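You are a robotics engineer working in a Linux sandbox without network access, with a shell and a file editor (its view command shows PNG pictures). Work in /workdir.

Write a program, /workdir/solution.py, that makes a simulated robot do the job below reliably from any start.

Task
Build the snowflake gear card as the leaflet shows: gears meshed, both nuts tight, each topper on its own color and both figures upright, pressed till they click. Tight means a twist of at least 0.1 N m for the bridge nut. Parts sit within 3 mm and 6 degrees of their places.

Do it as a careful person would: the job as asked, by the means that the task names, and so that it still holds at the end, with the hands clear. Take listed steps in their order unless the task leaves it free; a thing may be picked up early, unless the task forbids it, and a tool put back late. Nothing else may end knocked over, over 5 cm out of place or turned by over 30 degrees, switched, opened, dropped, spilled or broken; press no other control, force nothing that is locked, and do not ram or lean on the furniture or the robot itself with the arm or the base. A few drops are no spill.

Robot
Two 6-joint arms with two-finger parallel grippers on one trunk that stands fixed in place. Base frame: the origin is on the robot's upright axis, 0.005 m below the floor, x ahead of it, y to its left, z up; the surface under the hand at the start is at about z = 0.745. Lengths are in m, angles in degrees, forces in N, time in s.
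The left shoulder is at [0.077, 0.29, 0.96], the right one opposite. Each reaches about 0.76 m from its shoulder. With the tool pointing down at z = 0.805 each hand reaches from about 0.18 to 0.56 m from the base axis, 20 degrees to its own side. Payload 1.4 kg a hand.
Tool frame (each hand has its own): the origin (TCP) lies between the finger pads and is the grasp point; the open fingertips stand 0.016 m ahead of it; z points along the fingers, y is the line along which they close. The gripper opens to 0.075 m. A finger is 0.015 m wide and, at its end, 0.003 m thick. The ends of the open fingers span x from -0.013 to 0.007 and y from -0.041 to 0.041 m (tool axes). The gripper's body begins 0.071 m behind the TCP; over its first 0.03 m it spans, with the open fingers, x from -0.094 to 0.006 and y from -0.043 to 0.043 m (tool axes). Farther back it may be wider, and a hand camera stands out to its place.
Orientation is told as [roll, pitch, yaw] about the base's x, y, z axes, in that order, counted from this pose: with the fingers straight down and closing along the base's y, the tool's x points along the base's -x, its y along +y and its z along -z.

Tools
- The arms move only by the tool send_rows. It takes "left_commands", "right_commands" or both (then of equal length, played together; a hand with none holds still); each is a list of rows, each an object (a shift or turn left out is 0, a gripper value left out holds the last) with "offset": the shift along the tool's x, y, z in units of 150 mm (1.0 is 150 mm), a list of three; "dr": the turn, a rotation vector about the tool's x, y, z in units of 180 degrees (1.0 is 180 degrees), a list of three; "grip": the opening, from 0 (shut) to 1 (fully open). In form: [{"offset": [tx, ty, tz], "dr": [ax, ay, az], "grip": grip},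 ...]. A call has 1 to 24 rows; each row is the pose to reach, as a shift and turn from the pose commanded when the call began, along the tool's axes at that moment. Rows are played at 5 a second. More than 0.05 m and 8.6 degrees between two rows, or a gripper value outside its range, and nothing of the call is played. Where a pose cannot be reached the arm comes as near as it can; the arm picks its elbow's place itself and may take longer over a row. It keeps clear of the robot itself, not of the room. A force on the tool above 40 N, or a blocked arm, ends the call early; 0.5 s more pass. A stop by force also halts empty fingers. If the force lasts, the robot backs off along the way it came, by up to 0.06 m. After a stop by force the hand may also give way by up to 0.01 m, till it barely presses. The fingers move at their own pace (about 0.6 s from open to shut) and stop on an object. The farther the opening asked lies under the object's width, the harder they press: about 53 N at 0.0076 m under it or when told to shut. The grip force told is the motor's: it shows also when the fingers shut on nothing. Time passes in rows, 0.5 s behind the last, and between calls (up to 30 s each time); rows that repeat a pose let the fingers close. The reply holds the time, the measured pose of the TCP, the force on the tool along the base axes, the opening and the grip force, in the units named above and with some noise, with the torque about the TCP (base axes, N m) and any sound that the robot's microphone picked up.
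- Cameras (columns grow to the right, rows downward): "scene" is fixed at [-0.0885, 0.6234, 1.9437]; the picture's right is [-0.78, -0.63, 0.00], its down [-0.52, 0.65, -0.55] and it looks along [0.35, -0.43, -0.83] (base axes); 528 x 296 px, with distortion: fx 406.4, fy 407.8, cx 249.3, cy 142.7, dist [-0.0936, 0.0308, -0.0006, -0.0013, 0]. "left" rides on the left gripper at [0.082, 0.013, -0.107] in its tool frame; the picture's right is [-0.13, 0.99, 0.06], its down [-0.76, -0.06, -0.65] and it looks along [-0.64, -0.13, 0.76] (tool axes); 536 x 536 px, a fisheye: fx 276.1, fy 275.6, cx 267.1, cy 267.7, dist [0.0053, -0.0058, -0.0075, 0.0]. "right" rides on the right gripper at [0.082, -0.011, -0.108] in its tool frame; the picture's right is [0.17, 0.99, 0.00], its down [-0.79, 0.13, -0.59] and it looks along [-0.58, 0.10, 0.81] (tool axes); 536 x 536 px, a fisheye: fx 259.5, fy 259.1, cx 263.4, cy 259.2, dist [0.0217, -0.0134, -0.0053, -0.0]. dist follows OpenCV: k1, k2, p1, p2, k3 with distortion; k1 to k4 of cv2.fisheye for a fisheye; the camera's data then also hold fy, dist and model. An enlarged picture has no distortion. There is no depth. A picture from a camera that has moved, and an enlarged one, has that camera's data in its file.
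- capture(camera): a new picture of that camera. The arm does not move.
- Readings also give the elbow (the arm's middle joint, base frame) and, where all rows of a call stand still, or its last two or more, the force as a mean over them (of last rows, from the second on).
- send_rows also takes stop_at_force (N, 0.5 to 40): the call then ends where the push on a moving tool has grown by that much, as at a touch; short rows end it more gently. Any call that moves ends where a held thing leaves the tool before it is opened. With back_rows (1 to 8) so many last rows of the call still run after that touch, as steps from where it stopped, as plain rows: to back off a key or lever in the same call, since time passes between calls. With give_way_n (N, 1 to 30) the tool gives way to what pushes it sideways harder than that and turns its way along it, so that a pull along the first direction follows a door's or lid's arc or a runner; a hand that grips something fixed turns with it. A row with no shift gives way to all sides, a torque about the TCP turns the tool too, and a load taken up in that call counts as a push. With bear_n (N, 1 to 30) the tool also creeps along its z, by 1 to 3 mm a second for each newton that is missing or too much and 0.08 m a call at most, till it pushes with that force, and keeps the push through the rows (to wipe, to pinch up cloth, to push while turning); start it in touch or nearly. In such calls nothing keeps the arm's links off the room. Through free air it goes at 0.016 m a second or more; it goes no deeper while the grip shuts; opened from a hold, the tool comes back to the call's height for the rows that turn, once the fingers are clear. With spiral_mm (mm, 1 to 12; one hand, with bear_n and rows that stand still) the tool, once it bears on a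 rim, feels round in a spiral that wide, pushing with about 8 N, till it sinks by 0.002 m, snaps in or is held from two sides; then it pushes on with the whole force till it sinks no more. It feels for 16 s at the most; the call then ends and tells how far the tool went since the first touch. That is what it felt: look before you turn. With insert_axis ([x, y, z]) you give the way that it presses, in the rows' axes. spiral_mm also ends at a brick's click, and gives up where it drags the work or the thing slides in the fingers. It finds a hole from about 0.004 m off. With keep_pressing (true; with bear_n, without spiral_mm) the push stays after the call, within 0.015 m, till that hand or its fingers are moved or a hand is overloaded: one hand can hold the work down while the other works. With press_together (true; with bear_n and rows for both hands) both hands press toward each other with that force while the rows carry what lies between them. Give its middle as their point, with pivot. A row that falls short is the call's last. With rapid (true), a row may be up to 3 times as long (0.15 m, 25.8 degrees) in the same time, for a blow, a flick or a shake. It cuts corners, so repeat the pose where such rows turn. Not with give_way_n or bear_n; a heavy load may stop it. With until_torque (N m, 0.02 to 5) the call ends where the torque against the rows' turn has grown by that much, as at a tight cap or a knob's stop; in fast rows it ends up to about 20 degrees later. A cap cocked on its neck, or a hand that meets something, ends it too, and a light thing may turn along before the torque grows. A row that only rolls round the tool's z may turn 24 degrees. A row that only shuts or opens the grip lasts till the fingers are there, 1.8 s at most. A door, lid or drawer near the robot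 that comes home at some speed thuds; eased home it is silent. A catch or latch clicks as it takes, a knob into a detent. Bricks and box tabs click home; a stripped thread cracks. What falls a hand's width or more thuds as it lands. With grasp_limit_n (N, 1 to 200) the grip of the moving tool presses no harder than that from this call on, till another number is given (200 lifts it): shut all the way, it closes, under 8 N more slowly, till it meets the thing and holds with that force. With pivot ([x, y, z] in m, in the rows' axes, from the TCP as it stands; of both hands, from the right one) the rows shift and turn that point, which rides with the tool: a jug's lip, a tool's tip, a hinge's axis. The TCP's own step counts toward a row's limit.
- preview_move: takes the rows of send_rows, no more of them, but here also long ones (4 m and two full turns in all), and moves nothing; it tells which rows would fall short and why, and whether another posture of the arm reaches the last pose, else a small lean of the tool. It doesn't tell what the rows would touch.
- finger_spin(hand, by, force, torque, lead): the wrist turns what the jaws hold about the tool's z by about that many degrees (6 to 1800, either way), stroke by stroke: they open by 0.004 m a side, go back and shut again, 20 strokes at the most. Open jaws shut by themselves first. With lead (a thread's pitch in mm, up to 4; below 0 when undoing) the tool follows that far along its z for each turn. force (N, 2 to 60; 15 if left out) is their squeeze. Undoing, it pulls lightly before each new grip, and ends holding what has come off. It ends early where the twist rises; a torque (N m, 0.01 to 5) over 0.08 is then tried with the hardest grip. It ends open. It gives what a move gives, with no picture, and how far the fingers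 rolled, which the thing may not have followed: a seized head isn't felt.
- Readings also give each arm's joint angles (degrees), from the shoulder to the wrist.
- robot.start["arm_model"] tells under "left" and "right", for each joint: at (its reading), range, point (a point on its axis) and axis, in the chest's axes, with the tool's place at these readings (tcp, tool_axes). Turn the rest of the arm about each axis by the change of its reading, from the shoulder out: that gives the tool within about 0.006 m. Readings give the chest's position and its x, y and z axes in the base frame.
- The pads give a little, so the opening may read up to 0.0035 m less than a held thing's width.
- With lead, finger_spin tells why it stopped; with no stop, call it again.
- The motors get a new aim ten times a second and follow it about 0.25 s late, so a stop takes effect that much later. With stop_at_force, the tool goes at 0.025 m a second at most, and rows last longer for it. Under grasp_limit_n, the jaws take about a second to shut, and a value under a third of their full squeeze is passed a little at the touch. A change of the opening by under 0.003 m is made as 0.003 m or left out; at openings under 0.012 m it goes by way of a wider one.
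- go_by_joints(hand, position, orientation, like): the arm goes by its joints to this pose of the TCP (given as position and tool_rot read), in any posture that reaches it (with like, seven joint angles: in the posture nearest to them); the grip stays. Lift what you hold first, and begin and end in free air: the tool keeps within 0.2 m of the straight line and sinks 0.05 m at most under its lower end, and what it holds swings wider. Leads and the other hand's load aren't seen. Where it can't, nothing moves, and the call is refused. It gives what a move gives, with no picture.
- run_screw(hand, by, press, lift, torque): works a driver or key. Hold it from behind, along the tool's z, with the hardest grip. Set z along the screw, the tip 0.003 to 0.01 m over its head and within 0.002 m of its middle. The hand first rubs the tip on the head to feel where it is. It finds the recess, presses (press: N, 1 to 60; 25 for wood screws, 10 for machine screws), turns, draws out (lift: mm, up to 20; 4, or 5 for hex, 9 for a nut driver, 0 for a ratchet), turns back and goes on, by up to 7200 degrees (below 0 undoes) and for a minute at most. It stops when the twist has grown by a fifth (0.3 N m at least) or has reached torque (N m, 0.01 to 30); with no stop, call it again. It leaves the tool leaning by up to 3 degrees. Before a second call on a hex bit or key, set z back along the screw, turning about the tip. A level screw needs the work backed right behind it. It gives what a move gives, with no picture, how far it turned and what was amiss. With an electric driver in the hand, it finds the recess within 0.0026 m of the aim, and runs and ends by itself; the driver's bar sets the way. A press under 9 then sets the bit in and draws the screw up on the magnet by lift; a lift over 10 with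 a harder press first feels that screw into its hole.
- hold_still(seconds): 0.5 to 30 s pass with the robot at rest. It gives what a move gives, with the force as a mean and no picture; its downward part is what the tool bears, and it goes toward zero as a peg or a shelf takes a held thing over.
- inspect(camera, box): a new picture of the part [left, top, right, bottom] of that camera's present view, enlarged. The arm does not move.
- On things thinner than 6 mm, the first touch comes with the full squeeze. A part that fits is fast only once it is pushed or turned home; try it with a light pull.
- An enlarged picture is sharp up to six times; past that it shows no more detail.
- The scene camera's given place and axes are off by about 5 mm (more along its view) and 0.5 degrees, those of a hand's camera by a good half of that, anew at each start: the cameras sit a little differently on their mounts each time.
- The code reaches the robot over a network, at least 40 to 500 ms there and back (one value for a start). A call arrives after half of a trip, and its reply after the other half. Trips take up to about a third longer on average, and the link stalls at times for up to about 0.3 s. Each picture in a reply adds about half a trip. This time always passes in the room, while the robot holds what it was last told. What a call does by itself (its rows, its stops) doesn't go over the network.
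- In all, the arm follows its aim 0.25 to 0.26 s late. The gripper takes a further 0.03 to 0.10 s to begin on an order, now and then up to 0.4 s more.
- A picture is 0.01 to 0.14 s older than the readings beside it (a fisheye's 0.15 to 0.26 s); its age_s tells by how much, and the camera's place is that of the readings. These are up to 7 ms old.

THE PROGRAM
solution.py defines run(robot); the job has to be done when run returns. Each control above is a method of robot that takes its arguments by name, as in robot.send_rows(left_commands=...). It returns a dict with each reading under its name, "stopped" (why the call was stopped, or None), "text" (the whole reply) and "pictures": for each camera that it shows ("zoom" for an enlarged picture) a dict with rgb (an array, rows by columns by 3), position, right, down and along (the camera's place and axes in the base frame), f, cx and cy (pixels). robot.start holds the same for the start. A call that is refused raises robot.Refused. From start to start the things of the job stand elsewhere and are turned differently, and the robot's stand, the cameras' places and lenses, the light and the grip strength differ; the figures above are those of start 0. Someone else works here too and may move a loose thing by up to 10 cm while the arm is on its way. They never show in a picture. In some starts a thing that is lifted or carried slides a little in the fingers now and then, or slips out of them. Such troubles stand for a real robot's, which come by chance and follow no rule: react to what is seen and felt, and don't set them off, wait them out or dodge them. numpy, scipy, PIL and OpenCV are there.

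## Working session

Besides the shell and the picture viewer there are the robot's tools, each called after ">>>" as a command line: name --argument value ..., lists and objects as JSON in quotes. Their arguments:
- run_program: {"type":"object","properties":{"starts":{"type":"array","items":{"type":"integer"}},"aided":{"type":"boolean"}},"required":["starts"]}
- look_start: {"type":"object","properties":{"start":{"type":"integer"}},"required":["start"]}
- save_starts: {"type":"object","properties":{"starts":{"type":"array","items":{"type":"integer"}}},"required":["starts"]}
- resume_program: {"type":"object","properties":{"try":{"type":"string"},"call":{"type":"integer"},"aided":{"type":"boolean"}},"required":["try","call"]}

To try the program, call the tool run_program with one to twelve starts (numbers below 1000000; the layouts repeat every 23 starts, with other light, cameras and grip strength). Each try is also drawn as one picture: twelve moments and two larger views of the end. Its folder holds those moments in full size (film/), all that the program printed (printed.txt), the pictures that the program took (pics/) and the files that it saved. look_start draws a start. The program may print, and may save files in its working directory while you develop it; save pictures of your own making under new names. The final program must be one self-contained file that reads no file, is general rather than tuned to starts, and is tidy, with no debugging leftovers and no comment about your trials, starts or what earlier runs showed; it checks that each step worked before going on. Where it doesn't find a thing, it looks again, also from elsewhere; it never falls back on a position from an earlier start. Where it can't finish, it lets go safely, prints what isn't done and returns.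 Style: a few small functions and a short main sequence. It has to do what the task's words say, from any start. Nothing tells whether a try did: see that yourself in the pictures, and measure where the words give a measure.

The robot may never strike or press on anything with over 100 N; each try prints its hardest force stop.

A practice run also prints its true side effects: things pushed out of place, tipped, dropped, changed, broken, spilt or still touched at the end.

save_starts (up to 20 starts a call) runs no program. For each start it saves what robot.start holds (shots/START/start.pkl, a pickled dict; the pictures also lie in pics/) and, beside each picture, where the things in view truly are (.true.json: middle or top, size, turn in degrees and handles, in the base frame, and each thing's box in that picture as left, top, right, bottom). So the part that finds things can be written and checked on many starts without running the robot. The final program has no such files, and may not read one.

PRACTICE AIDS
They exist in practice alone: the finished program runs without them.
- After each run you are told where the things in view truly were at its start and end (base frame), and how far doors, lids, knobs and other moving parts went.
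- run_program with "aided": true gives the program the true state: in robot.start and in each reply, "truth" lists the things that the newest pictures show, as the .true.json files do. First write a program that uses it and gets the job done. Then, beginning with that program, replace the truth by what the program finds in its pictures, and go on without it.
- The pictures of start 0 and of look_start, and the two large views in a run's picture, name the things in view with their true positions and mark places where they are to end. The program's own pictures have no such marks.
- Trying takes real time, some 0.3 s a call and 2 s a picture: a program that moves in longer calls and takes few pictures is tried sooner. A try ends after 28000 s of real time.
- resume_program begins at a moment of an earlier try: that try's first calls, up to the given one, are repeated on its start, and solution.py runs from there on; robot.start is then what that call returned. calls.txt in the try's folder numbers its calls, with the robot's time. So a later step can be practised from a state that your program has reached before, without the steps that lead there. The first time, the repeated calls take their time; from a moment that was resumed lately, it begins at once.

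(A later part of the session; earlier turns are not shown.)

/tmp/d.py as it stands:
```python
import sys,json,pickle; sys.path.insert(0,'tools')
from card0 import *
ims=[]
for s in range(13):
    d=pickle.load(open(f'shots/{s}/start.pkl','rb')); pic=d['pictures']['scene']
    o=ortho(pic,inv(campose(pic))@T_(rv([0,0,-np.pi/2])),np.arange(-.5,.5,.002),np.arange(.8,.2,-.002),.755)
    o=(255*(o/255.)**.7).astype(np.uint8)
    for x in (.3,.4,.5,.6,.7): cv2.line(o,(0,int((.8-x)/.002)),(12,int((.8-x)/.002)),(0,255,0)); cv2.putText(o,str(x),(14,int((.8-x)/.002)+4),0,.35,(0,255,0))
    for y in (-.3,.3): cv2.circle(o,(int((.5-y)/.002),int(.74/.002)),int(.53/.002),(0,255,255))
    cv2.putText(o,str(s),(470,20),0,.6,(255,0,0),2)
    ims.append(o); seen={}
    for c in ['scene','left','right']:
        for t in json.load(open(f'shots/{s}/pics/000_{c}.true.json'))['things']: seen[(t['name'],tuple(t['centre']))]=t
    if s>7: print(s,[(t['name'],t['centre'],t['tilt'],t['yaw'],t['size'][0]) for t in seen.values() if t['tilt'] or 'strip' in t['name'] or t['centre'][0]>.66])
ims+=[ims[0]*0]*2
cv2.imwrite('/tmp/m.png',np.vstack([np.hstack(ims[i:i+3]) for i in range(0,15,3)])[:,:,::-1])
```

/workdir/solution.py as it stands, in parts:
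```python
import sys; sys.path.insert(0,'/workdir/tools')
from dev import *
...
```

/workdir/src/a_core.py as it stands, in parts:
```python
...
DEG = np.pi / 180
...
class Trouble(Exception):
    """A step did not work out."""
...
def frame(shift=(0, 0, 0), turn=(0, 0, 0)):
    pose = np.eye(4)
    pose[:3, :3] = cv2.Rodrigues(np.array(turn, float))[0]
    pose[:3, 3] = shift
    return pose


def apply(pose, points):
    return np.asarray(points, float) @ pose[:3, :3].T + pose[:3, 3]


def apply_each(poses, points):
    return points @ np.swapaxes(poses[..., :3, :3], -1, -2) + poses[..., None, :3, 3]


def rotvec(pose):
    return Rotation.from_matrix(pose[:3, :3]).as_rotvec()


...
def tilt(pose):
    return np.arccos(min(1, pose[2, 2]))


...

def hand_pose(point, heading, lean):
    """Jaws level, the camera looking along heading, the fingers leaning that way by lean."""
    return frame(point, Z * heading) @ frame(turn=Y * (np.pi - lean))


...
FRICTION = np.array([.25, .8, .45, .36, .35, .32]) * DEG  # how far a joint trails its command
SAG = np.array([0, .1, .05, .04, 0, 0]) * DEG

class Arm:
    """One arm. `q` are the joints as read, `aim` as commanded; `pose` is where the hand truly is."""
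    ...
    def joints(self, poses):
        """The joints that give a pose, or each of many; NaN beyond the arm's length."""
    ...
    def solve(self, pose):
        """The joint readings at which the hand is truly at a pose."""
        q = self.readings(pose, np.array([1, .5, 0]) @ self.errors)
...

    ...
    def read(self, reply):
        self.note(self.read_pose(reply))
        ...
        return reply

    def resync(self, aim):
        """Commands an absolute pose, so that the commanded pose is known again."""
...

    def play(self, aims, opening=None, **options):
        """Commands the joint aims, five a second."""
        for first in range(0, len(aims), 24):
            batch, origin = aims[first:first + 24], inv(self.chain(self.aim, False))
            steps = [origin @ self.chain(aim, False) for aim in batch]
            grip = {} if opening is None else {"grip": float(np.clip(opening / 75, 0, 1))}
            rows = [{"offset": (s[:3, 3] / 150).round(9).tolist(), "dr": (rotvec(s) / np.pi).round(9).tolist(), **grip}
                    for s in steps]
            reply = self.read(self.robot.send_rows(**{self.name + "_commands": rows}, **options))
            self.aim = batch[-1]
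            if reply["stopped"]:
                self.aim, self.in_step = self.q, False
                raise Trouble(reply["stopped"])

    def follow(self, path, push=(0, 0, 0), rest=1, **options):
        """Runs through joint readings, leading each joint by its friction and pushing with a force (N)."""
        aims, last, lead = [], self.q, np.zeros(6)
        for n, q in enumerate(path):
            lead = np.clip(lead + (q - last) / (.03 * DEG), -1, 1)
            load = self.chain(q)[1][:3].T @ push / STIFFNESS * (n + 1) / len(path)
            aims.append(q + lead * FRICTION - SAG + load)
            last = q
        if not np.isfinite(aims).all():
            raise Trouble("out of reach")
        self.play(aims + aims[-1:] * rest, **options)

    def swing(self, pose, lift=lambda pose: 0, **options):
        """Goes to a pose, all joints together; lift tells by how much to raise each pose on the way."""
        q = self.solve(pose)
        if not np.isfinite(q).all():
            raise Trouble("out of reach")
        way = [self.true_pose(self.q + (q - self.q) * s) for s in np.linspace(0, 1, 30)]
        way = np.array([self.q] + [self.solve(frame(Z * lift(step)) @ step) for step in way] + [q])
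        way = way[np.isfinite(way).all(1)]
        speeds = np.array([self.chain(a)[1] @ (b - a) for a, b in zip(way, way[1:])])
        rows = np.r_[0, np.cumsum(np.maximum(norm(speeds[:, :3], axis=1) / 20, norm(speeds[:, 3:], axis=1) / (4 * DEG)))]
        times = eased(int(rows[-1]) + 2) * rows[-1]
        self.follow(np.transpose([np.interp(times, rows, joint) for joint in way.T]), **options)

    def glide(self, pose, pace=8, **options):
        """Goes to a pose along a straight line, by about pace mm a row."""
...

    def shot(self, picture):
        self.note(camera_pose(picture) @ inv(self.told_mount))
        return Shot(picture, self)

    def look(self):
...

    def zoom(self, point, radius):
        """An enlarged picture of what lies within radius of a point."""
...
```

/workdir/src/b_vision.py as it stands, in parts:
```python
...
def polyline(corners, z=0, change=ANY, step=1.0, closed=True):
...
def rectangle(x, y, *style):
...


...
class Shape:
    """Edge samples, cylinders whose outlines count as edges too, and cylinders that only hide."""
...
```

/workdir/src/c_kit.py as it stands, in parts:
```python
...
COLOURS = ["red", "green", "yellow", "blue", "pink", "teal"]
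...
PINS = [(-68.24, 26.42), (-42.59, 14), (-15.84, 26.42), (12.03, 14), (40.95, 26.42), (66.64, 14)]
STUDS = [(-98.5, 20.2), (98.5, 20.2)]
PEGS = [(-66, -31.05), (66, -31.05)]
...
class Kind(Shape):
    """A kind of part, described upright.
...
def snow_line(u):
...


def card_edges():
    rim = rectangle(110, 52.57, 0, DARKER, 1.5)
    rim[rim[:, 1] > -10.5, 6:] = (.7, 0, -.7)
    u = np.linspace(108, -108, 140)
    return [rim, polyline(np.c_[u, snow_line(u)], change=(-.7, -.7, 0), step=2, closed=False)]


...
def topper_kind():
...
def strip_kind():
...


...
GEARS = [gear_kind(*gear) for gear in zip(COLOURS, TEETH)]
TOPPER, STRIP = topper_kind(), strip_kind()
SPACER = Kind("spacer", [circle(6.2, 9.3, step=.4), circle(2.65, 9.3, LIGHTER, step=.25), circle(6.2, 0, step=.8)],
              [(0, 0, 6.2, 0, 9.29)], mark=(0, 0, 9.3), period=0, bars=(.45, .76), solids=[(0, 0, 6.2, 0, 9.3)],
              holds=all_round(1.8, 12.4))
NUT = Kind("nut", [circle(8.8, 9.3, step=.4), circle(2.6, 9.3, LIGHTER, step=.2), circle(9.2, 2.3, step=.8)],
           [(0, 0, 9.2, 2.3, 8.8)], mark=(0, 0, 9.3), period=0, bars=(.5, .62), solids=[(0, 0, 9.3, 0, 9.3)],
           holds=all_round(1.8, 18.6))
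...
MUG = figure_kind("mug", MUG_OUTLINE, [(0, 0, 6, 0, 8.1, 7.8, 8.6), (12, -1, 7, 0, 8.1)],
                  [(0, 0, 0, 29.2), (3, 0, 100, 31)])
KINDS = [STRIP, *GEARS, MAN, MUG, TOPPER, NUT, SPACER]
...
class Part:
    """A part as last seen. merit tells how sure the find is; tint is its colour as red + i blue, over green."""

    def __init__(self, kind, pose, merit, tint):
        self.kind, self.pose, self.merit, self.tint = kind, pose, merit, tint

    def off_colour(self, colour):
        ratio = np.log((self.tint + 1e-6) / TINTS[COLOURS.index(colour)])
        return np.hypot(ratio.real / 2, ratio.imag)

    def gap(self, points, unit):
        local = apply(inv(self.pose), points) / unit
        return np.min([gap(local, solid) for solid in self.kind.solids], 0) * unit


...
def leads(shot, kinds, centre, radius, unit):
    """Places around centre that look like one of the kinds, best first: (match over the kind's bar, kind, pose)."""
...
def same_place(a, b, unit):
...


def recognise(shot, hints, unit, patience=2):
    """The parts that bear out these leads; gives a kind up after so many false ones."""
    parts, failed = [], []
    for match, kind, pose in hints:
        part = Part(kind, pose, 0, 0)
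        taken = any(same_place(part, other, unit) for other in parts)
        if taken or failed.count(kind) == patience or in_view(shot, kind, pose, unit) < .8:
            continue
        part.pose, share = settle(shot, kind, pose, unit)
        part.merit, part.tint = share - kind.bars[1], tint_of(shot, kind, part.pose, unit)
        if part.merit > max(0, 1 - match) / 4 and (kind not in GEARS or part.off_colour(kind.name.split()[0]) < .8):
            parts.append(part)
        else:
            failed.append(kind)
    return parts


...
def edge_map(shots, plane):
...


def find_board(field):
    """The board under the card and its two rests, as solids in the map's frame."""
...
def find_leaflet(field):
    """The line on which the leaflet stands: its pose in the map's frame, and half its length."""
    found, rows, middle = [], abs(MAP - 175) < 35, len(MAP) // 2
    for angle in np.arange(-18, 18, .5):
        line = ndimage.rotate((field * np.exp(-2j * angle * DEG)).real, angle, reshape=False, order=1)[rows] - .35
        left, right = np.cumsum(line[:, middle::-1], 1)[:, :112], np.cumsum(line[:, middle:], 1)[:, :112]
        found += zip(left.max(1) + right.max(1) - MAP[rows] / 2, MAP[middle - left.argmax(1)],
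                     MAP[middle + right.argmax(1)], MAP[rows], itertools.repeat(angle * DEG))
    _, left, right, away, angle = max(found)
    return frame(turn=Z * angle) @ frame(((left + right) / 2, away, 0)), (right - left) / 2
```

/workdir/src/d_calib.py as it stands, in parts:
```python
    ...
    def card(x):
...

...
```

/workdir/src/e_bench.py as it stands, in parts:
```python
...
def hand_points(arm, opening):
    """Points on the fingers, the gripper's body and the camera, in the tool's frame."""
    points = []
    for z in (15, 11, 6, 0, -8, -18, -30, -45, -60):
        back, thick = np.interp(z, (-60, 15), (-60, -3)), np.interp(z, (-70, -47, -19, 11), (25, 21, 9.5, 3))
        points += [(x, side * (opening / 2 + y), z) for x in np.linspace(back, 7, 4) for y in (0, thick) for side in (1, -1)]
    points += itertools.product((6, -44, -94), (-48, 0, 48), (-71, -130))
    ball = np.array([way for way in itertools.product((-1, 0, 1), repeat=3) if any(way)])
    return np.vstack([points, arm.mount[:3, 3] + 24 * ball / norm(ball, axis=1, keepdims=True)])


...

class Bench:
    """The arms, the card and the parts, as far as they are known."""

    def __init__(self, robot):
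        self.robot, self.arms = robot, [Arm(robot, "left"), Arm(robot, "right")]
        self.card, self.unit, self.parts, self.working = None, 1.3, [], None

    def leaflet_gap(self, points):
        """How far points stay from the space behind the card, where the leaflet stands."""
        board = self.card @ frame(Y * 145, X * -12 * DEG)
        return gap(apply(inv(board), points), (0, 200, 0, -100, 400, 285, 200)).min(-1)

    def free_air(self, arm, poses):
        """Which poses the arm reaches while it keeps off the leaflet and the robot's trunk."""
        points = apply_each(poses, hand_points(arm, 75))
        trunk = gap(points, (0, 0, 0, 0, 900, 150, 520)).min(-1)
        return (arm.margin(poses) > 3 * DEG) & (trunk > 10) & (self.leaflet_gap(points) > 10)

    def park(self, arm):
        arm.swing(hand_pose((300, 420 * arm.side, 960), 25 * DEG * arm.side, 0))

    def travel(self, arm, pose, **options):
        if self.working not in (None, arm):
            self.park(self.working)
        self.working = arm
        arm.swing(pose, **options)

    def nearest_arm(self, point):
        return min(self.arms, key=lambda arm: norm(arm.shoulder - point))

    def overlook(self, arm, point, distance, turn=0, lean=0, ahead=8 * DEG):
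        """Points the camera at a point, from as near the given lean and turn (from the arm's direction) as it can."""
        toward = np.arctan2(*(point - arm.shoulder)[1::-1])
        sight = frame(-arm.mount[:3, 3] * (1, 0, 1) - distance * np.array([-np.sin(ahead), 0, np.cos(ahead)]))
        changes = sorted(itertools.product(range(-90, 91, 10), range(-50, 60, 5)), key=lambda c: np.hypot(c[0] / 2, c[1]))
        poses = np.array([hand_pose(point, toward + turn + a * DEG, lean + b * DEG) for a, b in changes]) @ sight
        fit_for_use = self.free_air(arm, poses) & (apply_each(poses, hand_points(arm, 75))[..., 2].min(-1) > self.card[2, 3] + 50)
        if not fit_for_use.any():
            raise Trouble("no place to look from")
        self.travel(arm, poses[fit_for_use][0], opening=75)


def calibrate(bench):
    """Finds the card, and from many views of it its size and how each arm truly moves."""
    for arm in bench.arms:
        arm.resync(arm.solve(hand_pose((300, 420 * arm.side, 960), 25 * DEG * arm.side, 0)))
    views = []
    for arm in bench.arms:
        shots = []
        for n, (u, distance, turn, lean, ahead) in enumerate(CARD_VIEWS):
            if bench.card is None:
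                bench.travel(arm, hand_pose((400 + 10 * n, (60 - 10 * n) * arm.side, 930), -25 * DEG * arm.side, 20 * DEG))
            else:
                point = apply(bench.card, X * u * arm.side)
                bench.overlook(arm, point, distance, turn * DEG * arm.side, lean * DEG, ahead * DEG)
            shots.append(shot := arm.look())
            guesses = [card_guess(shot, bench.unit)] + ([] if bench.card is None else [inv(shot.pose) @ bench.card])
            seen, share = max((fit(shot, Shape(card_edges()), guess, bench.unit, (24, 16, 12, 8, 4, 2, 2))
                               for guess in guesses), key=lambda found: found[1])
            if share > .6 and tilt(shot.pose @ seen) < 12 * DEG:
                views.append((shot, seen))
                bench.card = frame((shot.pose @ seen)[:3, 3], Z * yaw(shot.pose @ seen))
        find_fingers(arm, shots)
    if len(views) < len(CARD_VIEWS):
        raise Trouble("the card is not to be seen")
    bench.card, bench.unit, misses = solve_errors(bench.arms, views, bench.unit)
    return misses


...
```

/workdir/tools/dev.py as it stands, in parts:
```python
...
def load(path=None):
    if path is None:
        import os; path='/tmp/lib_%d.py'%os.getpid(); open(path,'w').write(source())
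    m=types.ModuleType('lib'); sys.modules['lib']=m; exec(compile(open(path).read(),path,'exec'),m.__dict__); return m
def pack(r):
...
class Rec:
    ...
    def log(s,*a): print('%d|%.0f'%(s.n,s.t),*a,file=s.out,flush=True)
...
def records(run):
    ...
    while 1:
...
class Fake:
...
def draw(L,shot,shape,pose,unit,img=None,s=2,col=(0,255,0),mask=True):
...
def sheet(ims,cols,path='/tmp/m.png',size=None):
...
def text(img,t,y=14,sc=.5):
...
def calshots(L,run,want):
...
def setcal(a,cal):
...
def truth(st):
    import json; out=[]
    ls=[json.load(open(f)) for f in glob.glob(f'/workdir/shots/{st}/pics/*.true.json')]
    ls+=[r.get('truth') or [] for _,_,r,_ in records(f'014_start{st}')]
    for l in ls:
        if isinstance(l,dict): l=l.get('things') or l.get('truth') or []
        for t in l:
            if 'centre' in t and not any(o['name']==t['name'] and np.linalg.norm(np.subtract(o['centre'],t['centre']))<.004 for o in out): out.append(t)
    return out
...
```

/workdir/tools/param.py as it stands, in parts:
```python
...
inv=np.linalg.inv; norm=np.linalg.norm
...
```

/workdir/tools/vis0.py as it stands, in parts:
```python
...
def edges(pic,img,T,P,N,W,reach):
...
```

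View /tmp/m.png

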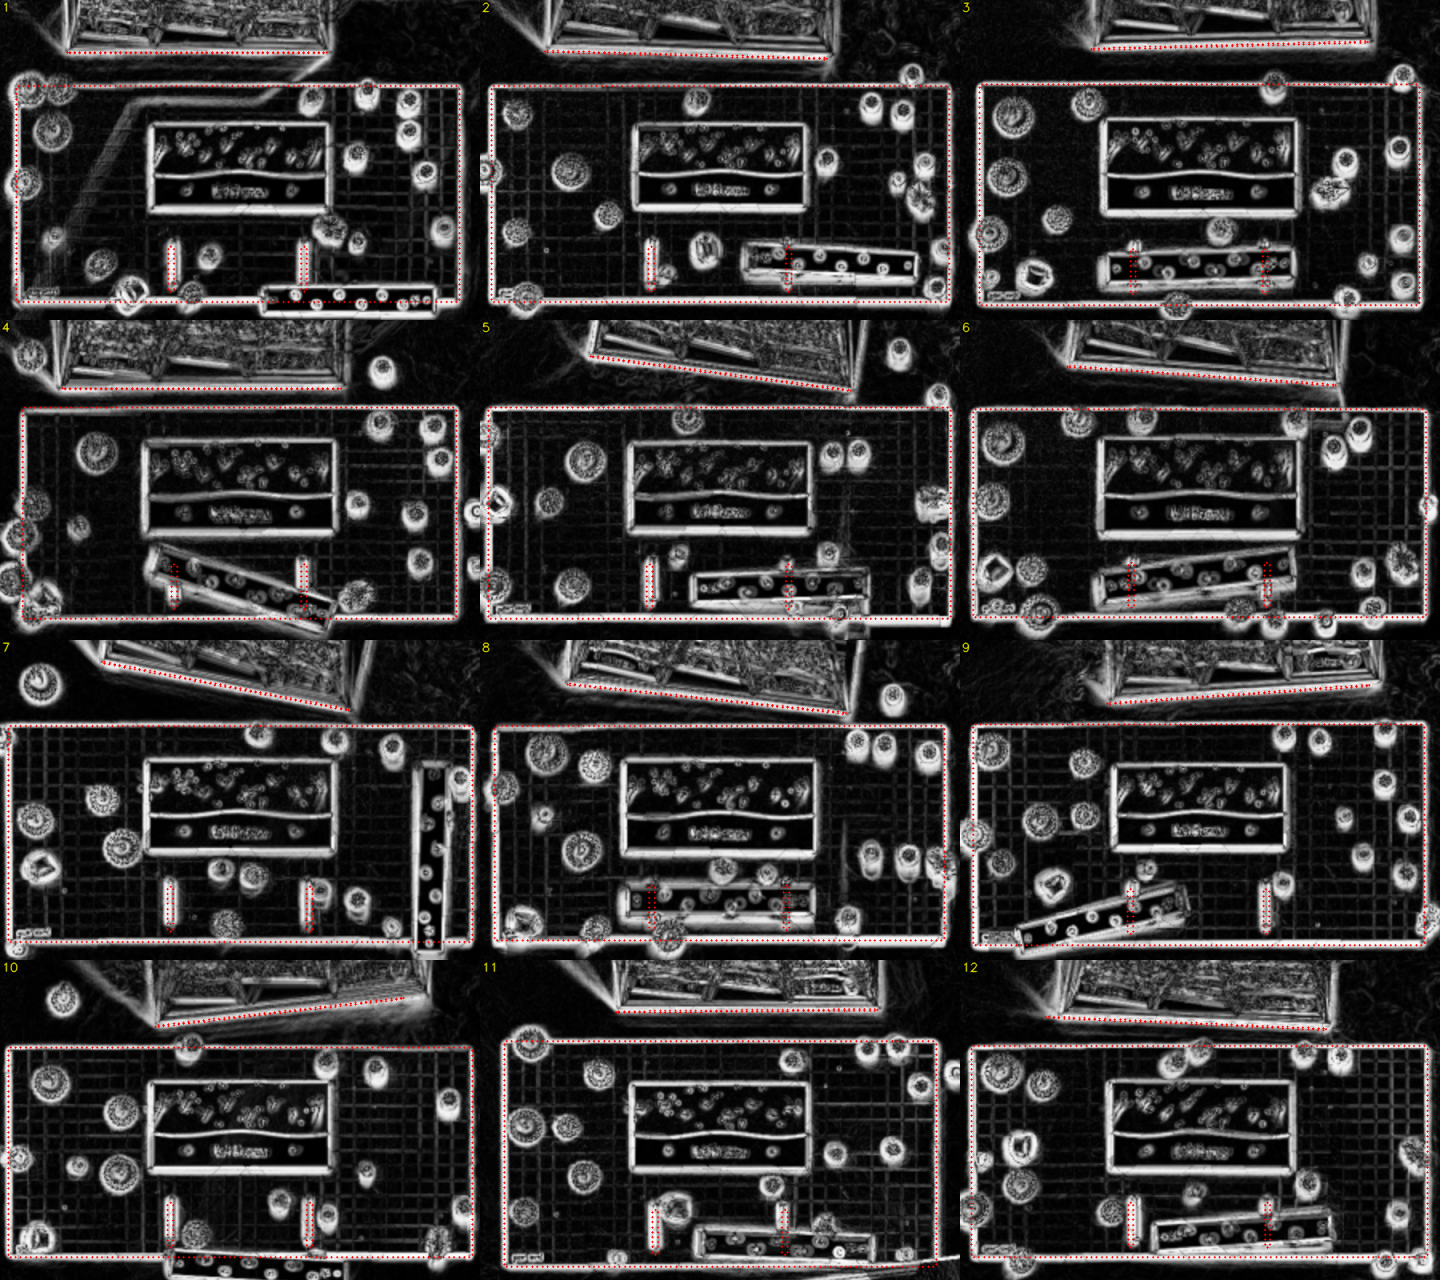

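```bash
cd /workdir && python - <<'E'
s=open('src/c_kit.py').read()
s=s.replace('[:, :112]','[:, :126]')
s=s.replace('''def card_edges():
    rim = rectangle(110, 52.57, 0, DARKER, 1.5)
    rim[rim[:, 1] > -10.5, 6:] = (.7, 0, -.7)
    u = np.linspace(108, -108, 140)
    return [rim, polyline(np.c_[u, snow_line(u)], change=(-.7, -.7, 0), step=2, closed=False)]
''','''def card_kind():
    rim, u = rectangle(110, 52.57, 0, DARKER, 1.5), np.linspace(108, -108, 140)
    rim[rim[:, 1] > -10.5, 6:] = (.7, 0, -.7)
    posts = [(*at, radius, 0, top) for spots, radius, top in ((PINS, 1.93, 9.6), (STUDS, 2.3, 22.2), (PEGS, 2.65, 4)) for at in spots]
    return Kind("card", [rim, polyline(np.c_[u, snow_line(u)], 0, (-.7, -.7, 0), 2, False)], mark=(0, 0, 0), period=2 * np.pi,
                bars=(), solids=[(0, 0, 0, -9, -2, 110, 52.57)] + posts, holds=())
''')
s=s.replace('TOPPER, STRIP = topper_kind(), strip_kind()','CARD, TOPPER, STRIP = card_kind(), topper_kind(), strip_kind()')
s=s.replace('''    """A part as last seen. merit tells how sure the find is; tint is its colour as red + i blue, over green."""

    def __init__(self, kind, pose, merit, tint):
        self.kind, self.pose, self.merit, self.tint = kind, pose, merit, tint
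''','''    """A part as last seen. merit tells how sure the find is; tint is its colour as red + i blue, over green."""

    def __init__(self, kind, pose):
        self.kind, self.pose, self.merit, self.tint = kind, pose, 0, 0
''').replace('Part(kind, pose, 0, 0)','Part(kind, pose)')
open('src/c_kit.py','w').write(s)

s=open('src/a_core.py').read()
s=s.replace('''    def swing(self, pose, lift=lambda pose: 0, **options):
        """Goes to a pose, all joints together; lift tells by how much to raise each pose on the way."""''','''    def swing(self, pose, dodge=lambda pose: pose, **options):
        """Goes to a pose, all joints together; dodge shifts each pose on the way out of harm."""''')
s=s.replace('self.solve(frame(Z * lift(step)) @ step)','self.solve(dodge(step))')
s=s.replace('''    def shot(self, picture):''','''    def home_in(self, pose, within, tries=4):
        """Nudges the joints until the hand is within so many mm of a pose sideways, and twice that in height."""
        for _ in range(tries):
            LOG("   home", (self.pose - pose)[:3, 3], (self.solve(pose) - self.q) / DEG, (self.aim - self.q) / DEG)
            if norm((self.pose - pose)[:3, 3] * (1, 1, .5)) < within:
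                return
            miss = self.solve(pose) - self.q
            way = np.sign(miss) * (abs(miss) * LEVERS > within / 3)
            lead = np.maximum(way * (self.aim - self.q + SAG), .7 * FRICTION)
            self.play([np.where(way, self.q + miss + way * lead - SAG, self.aim)] * 2)

    def shot(self, picture):''')
s=s.replace('''        if not np.isfinite(aims).all():
            raise Trouble("out of reach")
        self.play(aims + aims''','''        self.play(aims + aims''').replace('''five a second."""
''','''five a second."""
        if not np.isfinite(aims).all():
            raise Trouble("out of reach")
''')
s=s.replace('SAG = np','LEVERS = np.array([450, 450, 350, 240, 170, 60])          # how far the hand is from each joint, roughly\nSAG = np')
s=s.replace('''def hand_pose(''','''def raised(pose, height):
    return frame(Z * height) @ pose


def hand_pose(''')
open('src/a_core.py','w').write(s)

s=open('src/e_bench.py').read()
a=s.index('class Bench'); b=s.index('    def nearest_arm')
s=s[:a]+'''class Bench:
    """The arms, the card and the parts, as far as they are known."""

    def __init__(self, robot):
        self.robot, self.arms, self.working = robot, [Arm(robot, "left"), Arm(robot, "right")], None
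        self.card, self.unit = None, 1.3
        self.board, self.leaflet = None, None
        self.loose, self.built = [], {}       # built: each fitted part's pose on the card

    def from_leaflet(self, points):
        """How far points lie beside the leaflet, and how far in front of it."""
        foot, half = self.leaflet or (self.card @ frame(Y * 150), 285)
        local = apply(inv(foot @ frame(Y * -8, X * -15 * DEG)), points)
        return abs(local[..., 0]) - half, -local[..., 1]

    def free_air(self, arm, poses, opening=75):
        """Which poses the arm reaches while it keeps off the leaflet and the robot's trunk."""
        points = apply_each(poses, hand_points(arm, opening))
        gaps = np.minimum(gap(points, (0, 0, 0, 0, 900, 150, 520)), np.maximum(*self.from_leaflet(points)))
        return (arm.margin(poses) > 2 * DEG) & (gaps.min(-1) > 5)

    def clearance(self, points, but=None):
        """How far each set of points stays from all things but one. It may brush the board."""
        plane, solids = self.board
        low = points[..., 2] < plane[2, 3] + 65
        near, gaps = points[low], np.full(low.shape, 20.)
        found = [gap(apply(inv(plane), near) + 3.5 * Z, solid) for solid in solids] + [near[:, 2] - plane[2, 3] + 9.5]
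        for part in [Part(CARD, self.card), *self.loose, *self.built]:
            if part is not but:
                close = abs(near[:, :2] - part.pose[:2, 3]).max(1) < (170 if part.kind in (CARD, STRIP) else 45)
                found[0][close] = np.minimum(found[0][close], part.gap(near[close], self.unit))
        gaps[low] = np.min(found, 0)
        return gaps.min(-1)

    def park(self, arm):
        self.swing(arm, hand_pose((300, 420 * arm.side, 960), 25 * DEG * arm.side, 0))

    def swing(self, arm, pose, load=np.zeros((0, 3)), **options):
        """Moves the hand, and the points of its load, over all things and round the leaflet."""
        body = np.vstack([hand_points(arm, max(arm.width, options.get("opening", 0))), load])

        def dodge(step):
            step = raised(step, max(0, self.card[2, 3] + self.headroom() - apply(step, body)[:, 2].min()))
            beside, in_front = self.from_leaflet(apply(step, body))
            return frame(-self.card[:3, 1] * np.max((10 - in_front)[beside < 25], initial=0)) @ step

        arm.swing(pose, dodge if self.card is not None else np.array, **options)

    def headroom(self):
        return 12 + self.unit * (33 if any(part.kind is TOPPER for part in self.built) else 23)

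    def travel(self, arm, pose, **options):
        if self.working not in (None, arm):
            self.park(self.working)
        self.working = arm
        self.swing(arm, pose, **options)

'''+s[b:]
s=s.replace('Shape(card_edges())','CARD')
s=s.replace('''

def calibrate(bench):''','''
    def find_card(self, arm):
        """Takes the card's pose anew from where the arm stands."""
        shot = arm.look()
        for reaches in ((6, 4, 2, 2), (24, 16, 12, 8, 4, 2, 2)):
            seen, share = fit(shot, CARD, inv(shot.pose) @ self.card, self.unit, reaches, (9, 9, 3, .02, .02, .1))
            LOG("  card %.2f" % share, (inv(self.card) @ shot.pose @ seen)[:3, 3], "tilt %.1f" % (tilt(shot.pose @ seen) / DEG))
            if share > .5:
                self.card = shot.pose @ seen
                for part, place in self.built.items():
                    part.pose = self.card @ place
                return
        raise Trouble("the card is not to be seen")

    def spot(self, shot, point, radius, kinds=KINDS, patience=2):
        """The loose parts that a picture shows around a point."""
        hints = [(match, kind, pose) for match, kind, pose in leads(shot, kinds, point, radius, self.unit)
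                 if max(self.from_leaflet(pose[:3, 3])) > 0
                 and not any(part.kind is kind and same_place(part, Part(kind, pose), self.unit) for part in self.built)]
        return recognise(shot, hints, self.unit, patience)

    def learn(self, parts):
        """Notes parts; of several in one place the first counts."""
        known = []
        for part in parts + self.loose:
            if not any(same_place(part, other, self.unit) for other in known):
                known.append(part)
        self.loose = known


def survey(bench, turn=0):
    """Looks the table over, piece by piece."""
    views = []
    for arm in bench.arms:
        for n, u in enumerate((70, 210, 350)):
            for v in (-190, -55, 80, 210)[::(-1) ** n]:
                point = apply(bench.card, (-u * arm.side, v, 2))
                bench.overlook(arm, point, 300, turn)
                views.append((arm.zoom(point, 105), point))
    if bench.board is None:
        plane = raised(bench.card, -4.65 * bench.unit)
        field = edge_map([shot for shot, _ in views], plane)
        foot, half = find_leaflet(field)
        bench.board, bench.leaflet = (plane, find_board(field)), (plane @ foot, half)
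    bench.loose = []
    bench.learn(sorted((part for view in views for part in bench.spot(*view, 135)), key=lambda part: -part.merit))


def calibrate(bench):''')
s=s.replace("points += itertools.product((6, -44, -94), (-48, 0, 48), (-71, -130))","points += [*itertools.product((6, -44, -94), (-48, 0, 48), (-71, -130)), *itertools.product((-10, -80), (-35, 35), (-180, -240))]")
open('src/e_bench.py','w').write(s+'\n')
s=open('tools/dev.py').read()
s=s.replace("sys.modules['lib']=m; exec(","sys.modules['lib']=m; m.LOG=m.SHOW=lambda *a,**k:None; exec(")
s+='''def bench(L,st,robot=None):
    run=f'014_start{st}'; cal=pickle.load(open(f'/workdir/runs/{run}/cal.pkl','rb'))
    B=L.Bench(robot or Fake(next(records(run))[2])); B.card=cal['card']; B.unit=cal['unit']
    for a in B.arms: setcal(a,cal)
    B.board,B.leaflet,P=pickle.load(open(f'/workdir/runs/{run}/map.pkl','rb')); K={k.name:k for k in L.KINDS}
    for n,pose,m,t in P:
        p=L.Part(K[n],pose); p.merit,p.tint=m,t; B.loose.append(p)
    return B
'''
open('tools/dev.py','w').write(s)
E
cat > src/f_plan.py <<'E'
# ---------------------------------------------------------------- choosing grips

LEANS = np.arange(-30, 46, 5) * DEG
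PLAY = 3.5  # mm between each open finger and the part


def grips(kind, unit):
    """Poses of the hand in a part's frame, by hold, lean and depth; and what speaks against each."""
    poses, costs = [], []
    for (x, y, z, heading, _), lean, rise in itertools.product(kind.holds, LEANS, (0, 3.5)):
        contact = min(2 + lean / DEG / 8, 7)
        corner = max((edge - contact) * np.sin(lean) for edge in (-3, 7))
        poses.append(hand_pose((x * unit, y * unit, z * unit + corner + rise), heading * DEG, lean) @ frame((-contact, 0, -15)))
        costs.append(rise * (np.inf if kind is STRIP and rise else .6) + (x / 20) ** 2)
    return np.reshape(poses, (len(kind.holds), -1, 4, 4)), np.reshape(costs, (len(kind.holds), -1))


def awkwardness(bench, arm, poses, part):
    """What speaks against each pose of a hand around a part; infinite where it is impossible."""
    opening, lifted = part.kind.holds[:, 4].max() * bench.unit + 2 * PLAY, raised(poses, 40)
    margin = np.minimum(arm.margin(poses), arm.margin(lifted))
    cost, usable = np.full(margin.shape, np.inf), margin > 2.5 * DEG
    usable[usable] = bench.free_air(arm, poses[usable], opening)
    q, points = np.nan_to_num(arm.joints(poses[usable])), apply_each(poses[usable], hand_points(arm, opening))
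    room = bench.clearance(points, part)
    cost[usable] = ((6 * DEG / margin[usable]) ** 2 + (q[:, 4] / (45 * DEG)) ** 2 + (q[:, 5] / (150 * DEG)) ** 2
                    + np.where(room > -1, 6 * np.clip(1 - room / 5.5, 0, 2) ** 2, np.inf))
    return cost


def best_grip(bench, part, start, goal, lean_weight=1):
    """The best way to carry a part from one pose to another: (cost, arm, pose of the hand in its frame, width)."""
    poses, costs = grips(part.kind, bench.unit)
    costs = costs + lean_weight * np.repeat((LEANS / DEG - 10) / 15, 2) ** 2
    ways = []
    for arm in bench.arms:
        setting = awkwardness(bench, arm, goal @ poses, part)
        if part.kind.period < np.pi:
            setting = ndimage.maximum_filter1d(np.minimum(setting, 1e6), 3 if part.kind in GEARS else 1, 0, mode="wrap").min(0)
        total = costs + awkwardness(bench, arm, start @ poses, part) + setting
        best = np.unravel_index(total.argmin(), total.shape)
        ways.append((total[best], arm, poses[best], part.kind.holds[best[0], 4] * bench.unit))
    return min(ways, key=lambda way: way[0])


E
cat > /tmp/d7.py <<'E'
import sys; sys.path.insert(0,'/workdir/tools')
from param import *
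L=load(); from lib import *
for st in map(int,sys.argv[1:]):
    cal,S=calshots(L,f'014_start{st}',lambda t:t[0]=='tile'); u=cal['unit']; C=cal['card']
    B=Bench(S[0][1].arm.robot); B.card=C; B.unit=u
    plane=raised(C,-4.65*u); F=edge_map([s for _,s,_ in S],plane); foot,half=find_leaflet(F); B.board,B.leaflet=(plane,find_board(F)),(plane@foot,half)
    B.learn(sorted((p for t,s,_ in S for p in B.spot(s,np.r_[t[1][:2],C[2,3]+2],135)),key=lambda p:-p.merit)); K=B.loose
    cnt={k.name:sum(p.kind is k for p in K)-dict(topper=6,nut=2,spacer=2).get(k.name,1) for k in KINDS}
    print(st,half,{k:v for k,v in cnt.items() if v},'weak',[(p.kind.name,round(float(p.merit),2)) for p in K if p.merit<.1])
    pickle.dump((B.board,B.leaflet,[(p.kind.name,p.pose,p.merit,p.tint) for p in K]),open(f'/workdir/runs/014_start{st}/map.pkl','wb'))
E
export OMP_NUM_THREADS=1; python /tmp/d7.py 0 1 2 3 4 5 6 & python /tmp/d7.py 7 8 9 10 11 12; wait
cat > /tmp/p1.py <<'E'
import sys; sys.path.insert(0,'/workdir/tools')
from param import *
L=load(); from lib import *
for st in range(13):
    B=bench(L,st); u=B.unit; t0=time.time(); o=[]
    for p in B.loose:
        k=p.kind
        G=[(*PINS[GEARS.index(k)],0)] if k in GEARS else [(*s,0 if k is SPACER else 12.4) for s in STUDS] if k in(SPACER,NUT) else [(0,20.2,9.3)] if k is STRIP else [(*PINS[COLOURS.index(min(COLOURS,key=p.off_colour))],15)] if k is TOPPER else [(*PEGS[k is MUG],0)]
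        c,a,g,w=min((best_grip(B,p,p.pose,B.card@frame(np.array(x)*u)) for x in G),key=lambda w:w[0])
        if c>3.5 or k is STRIP: o.append('%s %.1f %s %d'%(k.name,min(c,99),a.name[0],round(np.arcsin(-g[2,0])/DEG))+(' u%d'%g[0,3] if k is STRIP else ''))
    print(st,B.card[:2,3].round(),'%.0fs'%(time.time()-t0),' | '.join(o))
E
python /tmp/p1.py
```

```text
7 196.25 {'gingerbread man': -1} weak []
8 218.75 {} weak []
9 210.0 {} weak []
10 211.25 {'topper': -1} weak [('strip', 0.02)]
11 203.75 {'gingerbread man': -1} weak []
12 218.75 {} weak []
0 212.5 {} weak []
1 202.5 {} weak []
2 220.0 {} weak []
3 216.25 {} weak []
4 218.75 {} weak []
5 205.0 {} weak [('nut', 0.08)]
6 210.0 {} weak []
0 [491.  56.] 4s topper 4.2 l 35 | topper 5.3 l 35 | nut 3.5 r 15 | gingerbread man 5.8 r 40 | strip 1.9 l 20 u-14
1 [464. -19.] 4s strip 5.3 r -5 u27
2 [538. -18.] 3s topper 6.3 r 45 | topper 4.2 r 40 | pink gear 5.7 l 45 | strip 7.6 r -25 u17
3 [546.   7.] 3s topper 99.0 l -30 | topper 4.3 r 40 | topper 8.0 r 45 | pink gear 5.7 l 45 | nut 3.7 r 25 | nut 3.6 r 25 | mug 4.4 r 35 | gingerbread man 4.1 r 35 | teal gear 5.8 l 45 | strip 99.0 l -30 u-47
4 [505.   2.] 3s topper 4.4 r 30 | topper 4.6 r 40 | topper 8.2 r 35 | mug 4.0 l 30 | strip 4.7 l -5 u-29 | pink gear 99.0 l -30
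5 [494. -11.] 4s topper 5.6 r 45 | spacer 5.1 l 5 | strip 1.8 r 20 u13
6 [538.  16.] 3s topper 3.8 r 30 | topper 5.5 r 40 | topper 5.1 r 40 | topper 3.8 r 30 | topper 4.2 l 35 | pink gear 4.5 l 40 | nut 3.8 r 25 | mug 99.0 l -30 | gingerbread man 4.6 r 35 | teal gear 5.7 l 45 | strip 7.7 l 45 u-19
7 [497.  67.] 4s topper 5.0 l 35 | topper 5.2 r 40 | topper 4.5 r 30 | blue gear 5.8 l 45 | strip 99.0 l -30 u-46
8 [415.  61.] 5s topper 4.1 r 15 | gingerbread man 7.6 r -20 | strip 4.0 l -5 u-29
9 [481.  10.] 4s topper 3.7 r 25 | topper 3.8 r 35 | gingerbread man 99.0 l -30 | strip 2.7 l -5 u-14
10 [542. -20.] 3s topper 5.3 l 40 | topper 4.7 r 40 | nut 3.7 r 20 | teal gear 5.7 l 45 | mug 5.2 l 40 | gingerbread man 99.0 l -30 | pink gear 9.6 l 45 | strip 8.0 r -25 u17
11 [417.  43.] 5s spacer 5.9 r -20 | strip 2.0 l 0 u-14
12 [430. -92.] 5s topper 5.2 r -5 | mug 99.0 l -30 | gingerbread man 7.3 r -10 | strip 0.3 r 10 u0
```

```bash
cd /workdir && cat > src/g_handle.py <<'E'
# ---------------------------------------------------------------- handling parts

def extent(part, unit):
    return norm(part.kind.edges[:, :2], axis=1).max() * unit


def refit(bench, arm, part, spread=(5, 5, 3, .1, .1, .1)):
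    """Corrects a part's pose by a close look. Returns the share of its edges that were met."""
    size = extent(part, bench.unit)
    shot = arm.zoom(apply(part.pose, Z * 8), size + 12) if size < 50 else arm.look()
    guess, sharp = inv(shot.pose) @ part.pose, (8, 5, 3, 2)
    seen, share = max((fit(shot, part.kind, guess, bench.unit, reaches + sharp, spread) for reaches in ((), (16, 12), (32, 24, 16, 12))),
                      key=lambda found: found[1])
    LOG("  refit %.2f" % share, (shot.pose @ seen - part.pose)[:3, 3], rotvec(inv(guess) @ seen) / DEG, "tilt %.1f" % (tilt(shot.pose @ seen) / DEG))
    SHOW(shot, part.kind, seen)
    part.pose = shot.pose @ seen
    return share


def pick(bench, arm, part, grip, width):
    """Takes a part and lifts it. Returns its pose in the hand."""
    top = max(solid[4] for solid in part.kind.solids)
    above = (top - part.kind.holds[0, 2]) * bench.unit + 6
    opening = width + 2 * PLAY
    opening += 2 * np.clip(bench.clearance(apply(part.pose @ grip, hand_points(arm, opening + 8)), part) - 1, 0, 4)
    pose = part.pose @ grip
    bench.travel(arm, raised(pose, 45), opening=opening + 20)
    for height in (above + 10, above):
        before = part.pose
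        refit(bench, arm, part)
        pose = frame((part.pose - before)[:3, 3]) @ pose
        arm.glide(raised(pose, height), opening=opening + (height > above) * 20)
    arm.home_in(raised(pose, above), 1)
    arm.glide(pose, 4)
    arm.home_in(pose, .8)
    arm.play([arm.aim], 0)
    LOG("  gripped %.1f of %.1f" % (arm.width, width), (arm.pose - pose)[:3, 3])
    held = inv(arm.pose) @ part.pose
    arm.glide(raised(pose, 35))
    part.pose = arm.pose @ held
    refit(bench, arm, part)
    return inv(arm.pose) @ part.pose


def place(bench, arm, part, held, seat, depth):
    """Sets a held part down on its seat on the card, which it slides onto for depth mm."""
    turns = [frame(turn=Z * angle) for angle in np.arange(0, 2 * np.pi - .01, part.kind.period or 10 * DEG)]
    seats = seat @ np.array(turns)
    seat = seats[awkwardness(bench, arm, bench.card @ seats @ inv(held), part).argmin()]
    bench.travel(arm, raised(bench.card @ seat, 40) @ inv(held), load=apply(held, part.kind.edges[:, :3] * (1, 1, 0) * bench.unit))
    for height in (10, 3):
        bench.find_card(arm)
        part.pose = arm.pose @ held
        refit(bench, arm, part, (2, 2, 2, .03, .03, .05))
        held = inv(arm.pose) @ part.pose
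        pose = bench.card @ seat @ inv(held)
        arm.glide(raised(pose, depth + height), 5)
        arm.home_in(raised(pose, depth + height), .4)
    arm.glide(raised(pose, -1), 1.5)
    LOG("  down", (arm.pose @ held - bench.card @ seat)[:3, 3], arm.reply[arm.name + "_wrist_force"])
    bench.find_card(arm)
    part.pose = arm.pose @ held
    refit(bench, arm, part, (2, 2, 2, .03, .03, .05))
    LOG("  HELD ", (inv(bench.card) @ part.pose - seat)[:3, 3], rotvec(inv(bench.card @ seat) @ part.pose) / DEG)
    arm.play([arm.aim], arm.width + 9)
    refit(bench, arm, part, (2, 2, 2, .03, .03, .05))
    LOG("  FREE ", (inv(bench.card) @ part.pose - seat)[:3, 3], rotvec(inv(bench.card @ seat) @ part.pose) / DEG)
    arm.glide(raised(pose, 40))
    bench.loose.remove(part)
    bench.built[part] = inv(bench.card) @ part.pose


def gear_seat(bench, n):
    """Where gear n sits on the card, turned so that its teeth fall into the gaps of the one before."""
    angle = 0
    for part, seat in bench.built.items():
        if n and part.kind is GEARS[n - 1]:
            line = np.arctan2(*np.subtract(PINS[n], PINS[n - 1])[::-1])
            angle = line + np.pi + (np.pi + (line - yaw(seat)) * TEETH[n - 1]) / TEETH[n]
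    return frame(np.array([*PINS[n], 0]) * bench.unit, Z * angle)


E
cat >> tools/dev.py <<'E'
def setup(robot):
    import os
    L=load(); R=Rec(robot); L.LOG=R.log; os.makedirs('show',exist_ok=True); R.st=int(os.getcwd().split('start')[-1].split('_')[0]); R.unit=None
    def SHOW(shot,kind,T):
        im=draw(L,shot,kind,T,R.B.unit,s=1)[::-1,::-1]; cv2.imwrite('show/%04d.jpg'%R.n,text(im,f'{R.n} {kind.name}',20,.7)[...,::-1])
    L.SHOW=SHOW
    return L,R
E
cat > tools/show.py <<'E'
import sys,glob; sys.path.insert(0,'/workdir/tools')
from dev import *
run=sys.argv[1]; lo,hi=int(sys.argv[2]),int(sys.argv[3]); size=int(sys.argv[4]) if len(sys.argv)>4 else 300
F=[f for f in sorted(glob.glob(f'/workdir/runs/{run}/show/*.jpg')) if lo<=int(f[-8:-4])<=hi]
sheet([cv2.imread(f)[...,::-1] for f in F],min(len(F),1800//size),size=size); print(len(F))
E
cat > solution.py <<'E'
import sys; sys.path.insert(0,'/workdir/tools')
from dev import *
def run(robot):
    L,R=setup(robot); D=L.DEG; inv=np.linalg.inv
    B=R.B=bench(L,R.st,R)
    for a in B.arms: a.resync(a.solve(L.hand_pose((300,420*a.side,960),25*D*a.side,0)))
    try:
        for n in range(3):
            p=[p for p in B.loose if p.kind is L.GEARS[n]][0]; seat=L.gear_seat(B,n)
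            c,a,g,w=L.best_grip(B,p,p.pose,B.card@seat); R.log('PART',p.kind.name,c,a.name,np.arcsin(-g[2,0])/D)
            held=L.pick(B,a,p,g,w); R.log('held vs plan',(held-inv(g))[:3,3]); L.place(B,a,p,held,seat,9.6*B.unit)
    except Exception: R.log(traceback.format_exc())
E
```

```text
(no output)
```

>>> run_program --starts '[12]'

```text
start 12: the program ran to its end; ended at 138 s after 84 calls; force stops 0; side effects: gear yellow is still touched; picture: runs/016_start12/film.png
truly, at the start (base frame, m): red gear middle [0.304, 0.059, 0.765], turned -157.0 degrees; green gear middle [0.326, 0.273, 0.764], turned -24.0 degrees; yellow gear middle [0.236, 0.202, 0.763], turned -141.0 degrees; blue gear middle [0.534, 0.209, 0.765], turned 113.0 degrees; pink gear middle [0.509, 0.147, 0.765], turned -130.0 degrees; teal gear middle [0.356, 0.194, 0.765], turned -130.0 degrees; steel spacer middle [0.399, 0.247, 0.759], turned 81.0 degrees; steel spacer middle [0.325, -0.073, 0.759], turned 178.0 degrees; white bridge strip middle [0.258, -0.144, 0.763], turned -90.0 degrees; red snowflake topper middle [0.327, -0.252, 0.764], turned -32.0 degrees; green snowflake topper middle [0.532, -0.262, 0.759], turned 132.0 degrees; yellow snowflake topper middle [0.522, -0.317, 0.759], turned -114.0 degrees; blue snowflake topper middle [0.525, -0.057, 0.759], turned -155.0 degrees; pink snowflake topper middle [0.198, -0.363, 0.753], turned -104.0 degrees; teal snowflake topper middle [0.544, -0.098, 0.759], turned -72.0 degrees; bridge nut middle [0.272, -0.389, 0.759], turned 85.0 degrees
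truly, at the end (base frame, m): red gear middle [0.468, -0.006, 0.771], turned -160.0 degrees; green gear middle [0.45, -0.038, 0.771], turned -94.0 degrees; yellow gear middle [0.237, 0.202, 0.763], turned -141.0 degrees; blue gear middle [0.534, 0.209, 0.765], turned 113.0 degrees; pink gear middle [0.509, 0.147, 0.765], turned -130.0 degrees; teal gear middle [0.356, 0.194, 0.765], turned -130.0 degrees; steel spacer middle [0.399, 0.247, 0.759], turned 81.0 degrees; steel spacer middle [0.325, -0.073, 0.759], turned 178.0 degrees; white bridge strip middle [0.259, -0.144, 0.763], turned -90.0 degrees; red snowflake topper middle [0.327, -0.252, 0.764], turned -32.0 degrees; green snowflake topper middle [0.532, -0.262, 0.759], turned 132.0 degrees; yellow snowflake topper middle [0.522, -0.317, 0.759], turned -114.0 degrees; blue snowflake topper middle [0.525, -0.057, 0.759], turned -155.0 degrees; bridge nut middle [0.272, -0.389, 0.759], turned 85.0 degrees; bridge nut middle [0.199, -0.421, 0.757], turned 62.0 degrees; gingerbread figure middle [0.36, -0.422, 0.758], turned 124.0 degrees
```

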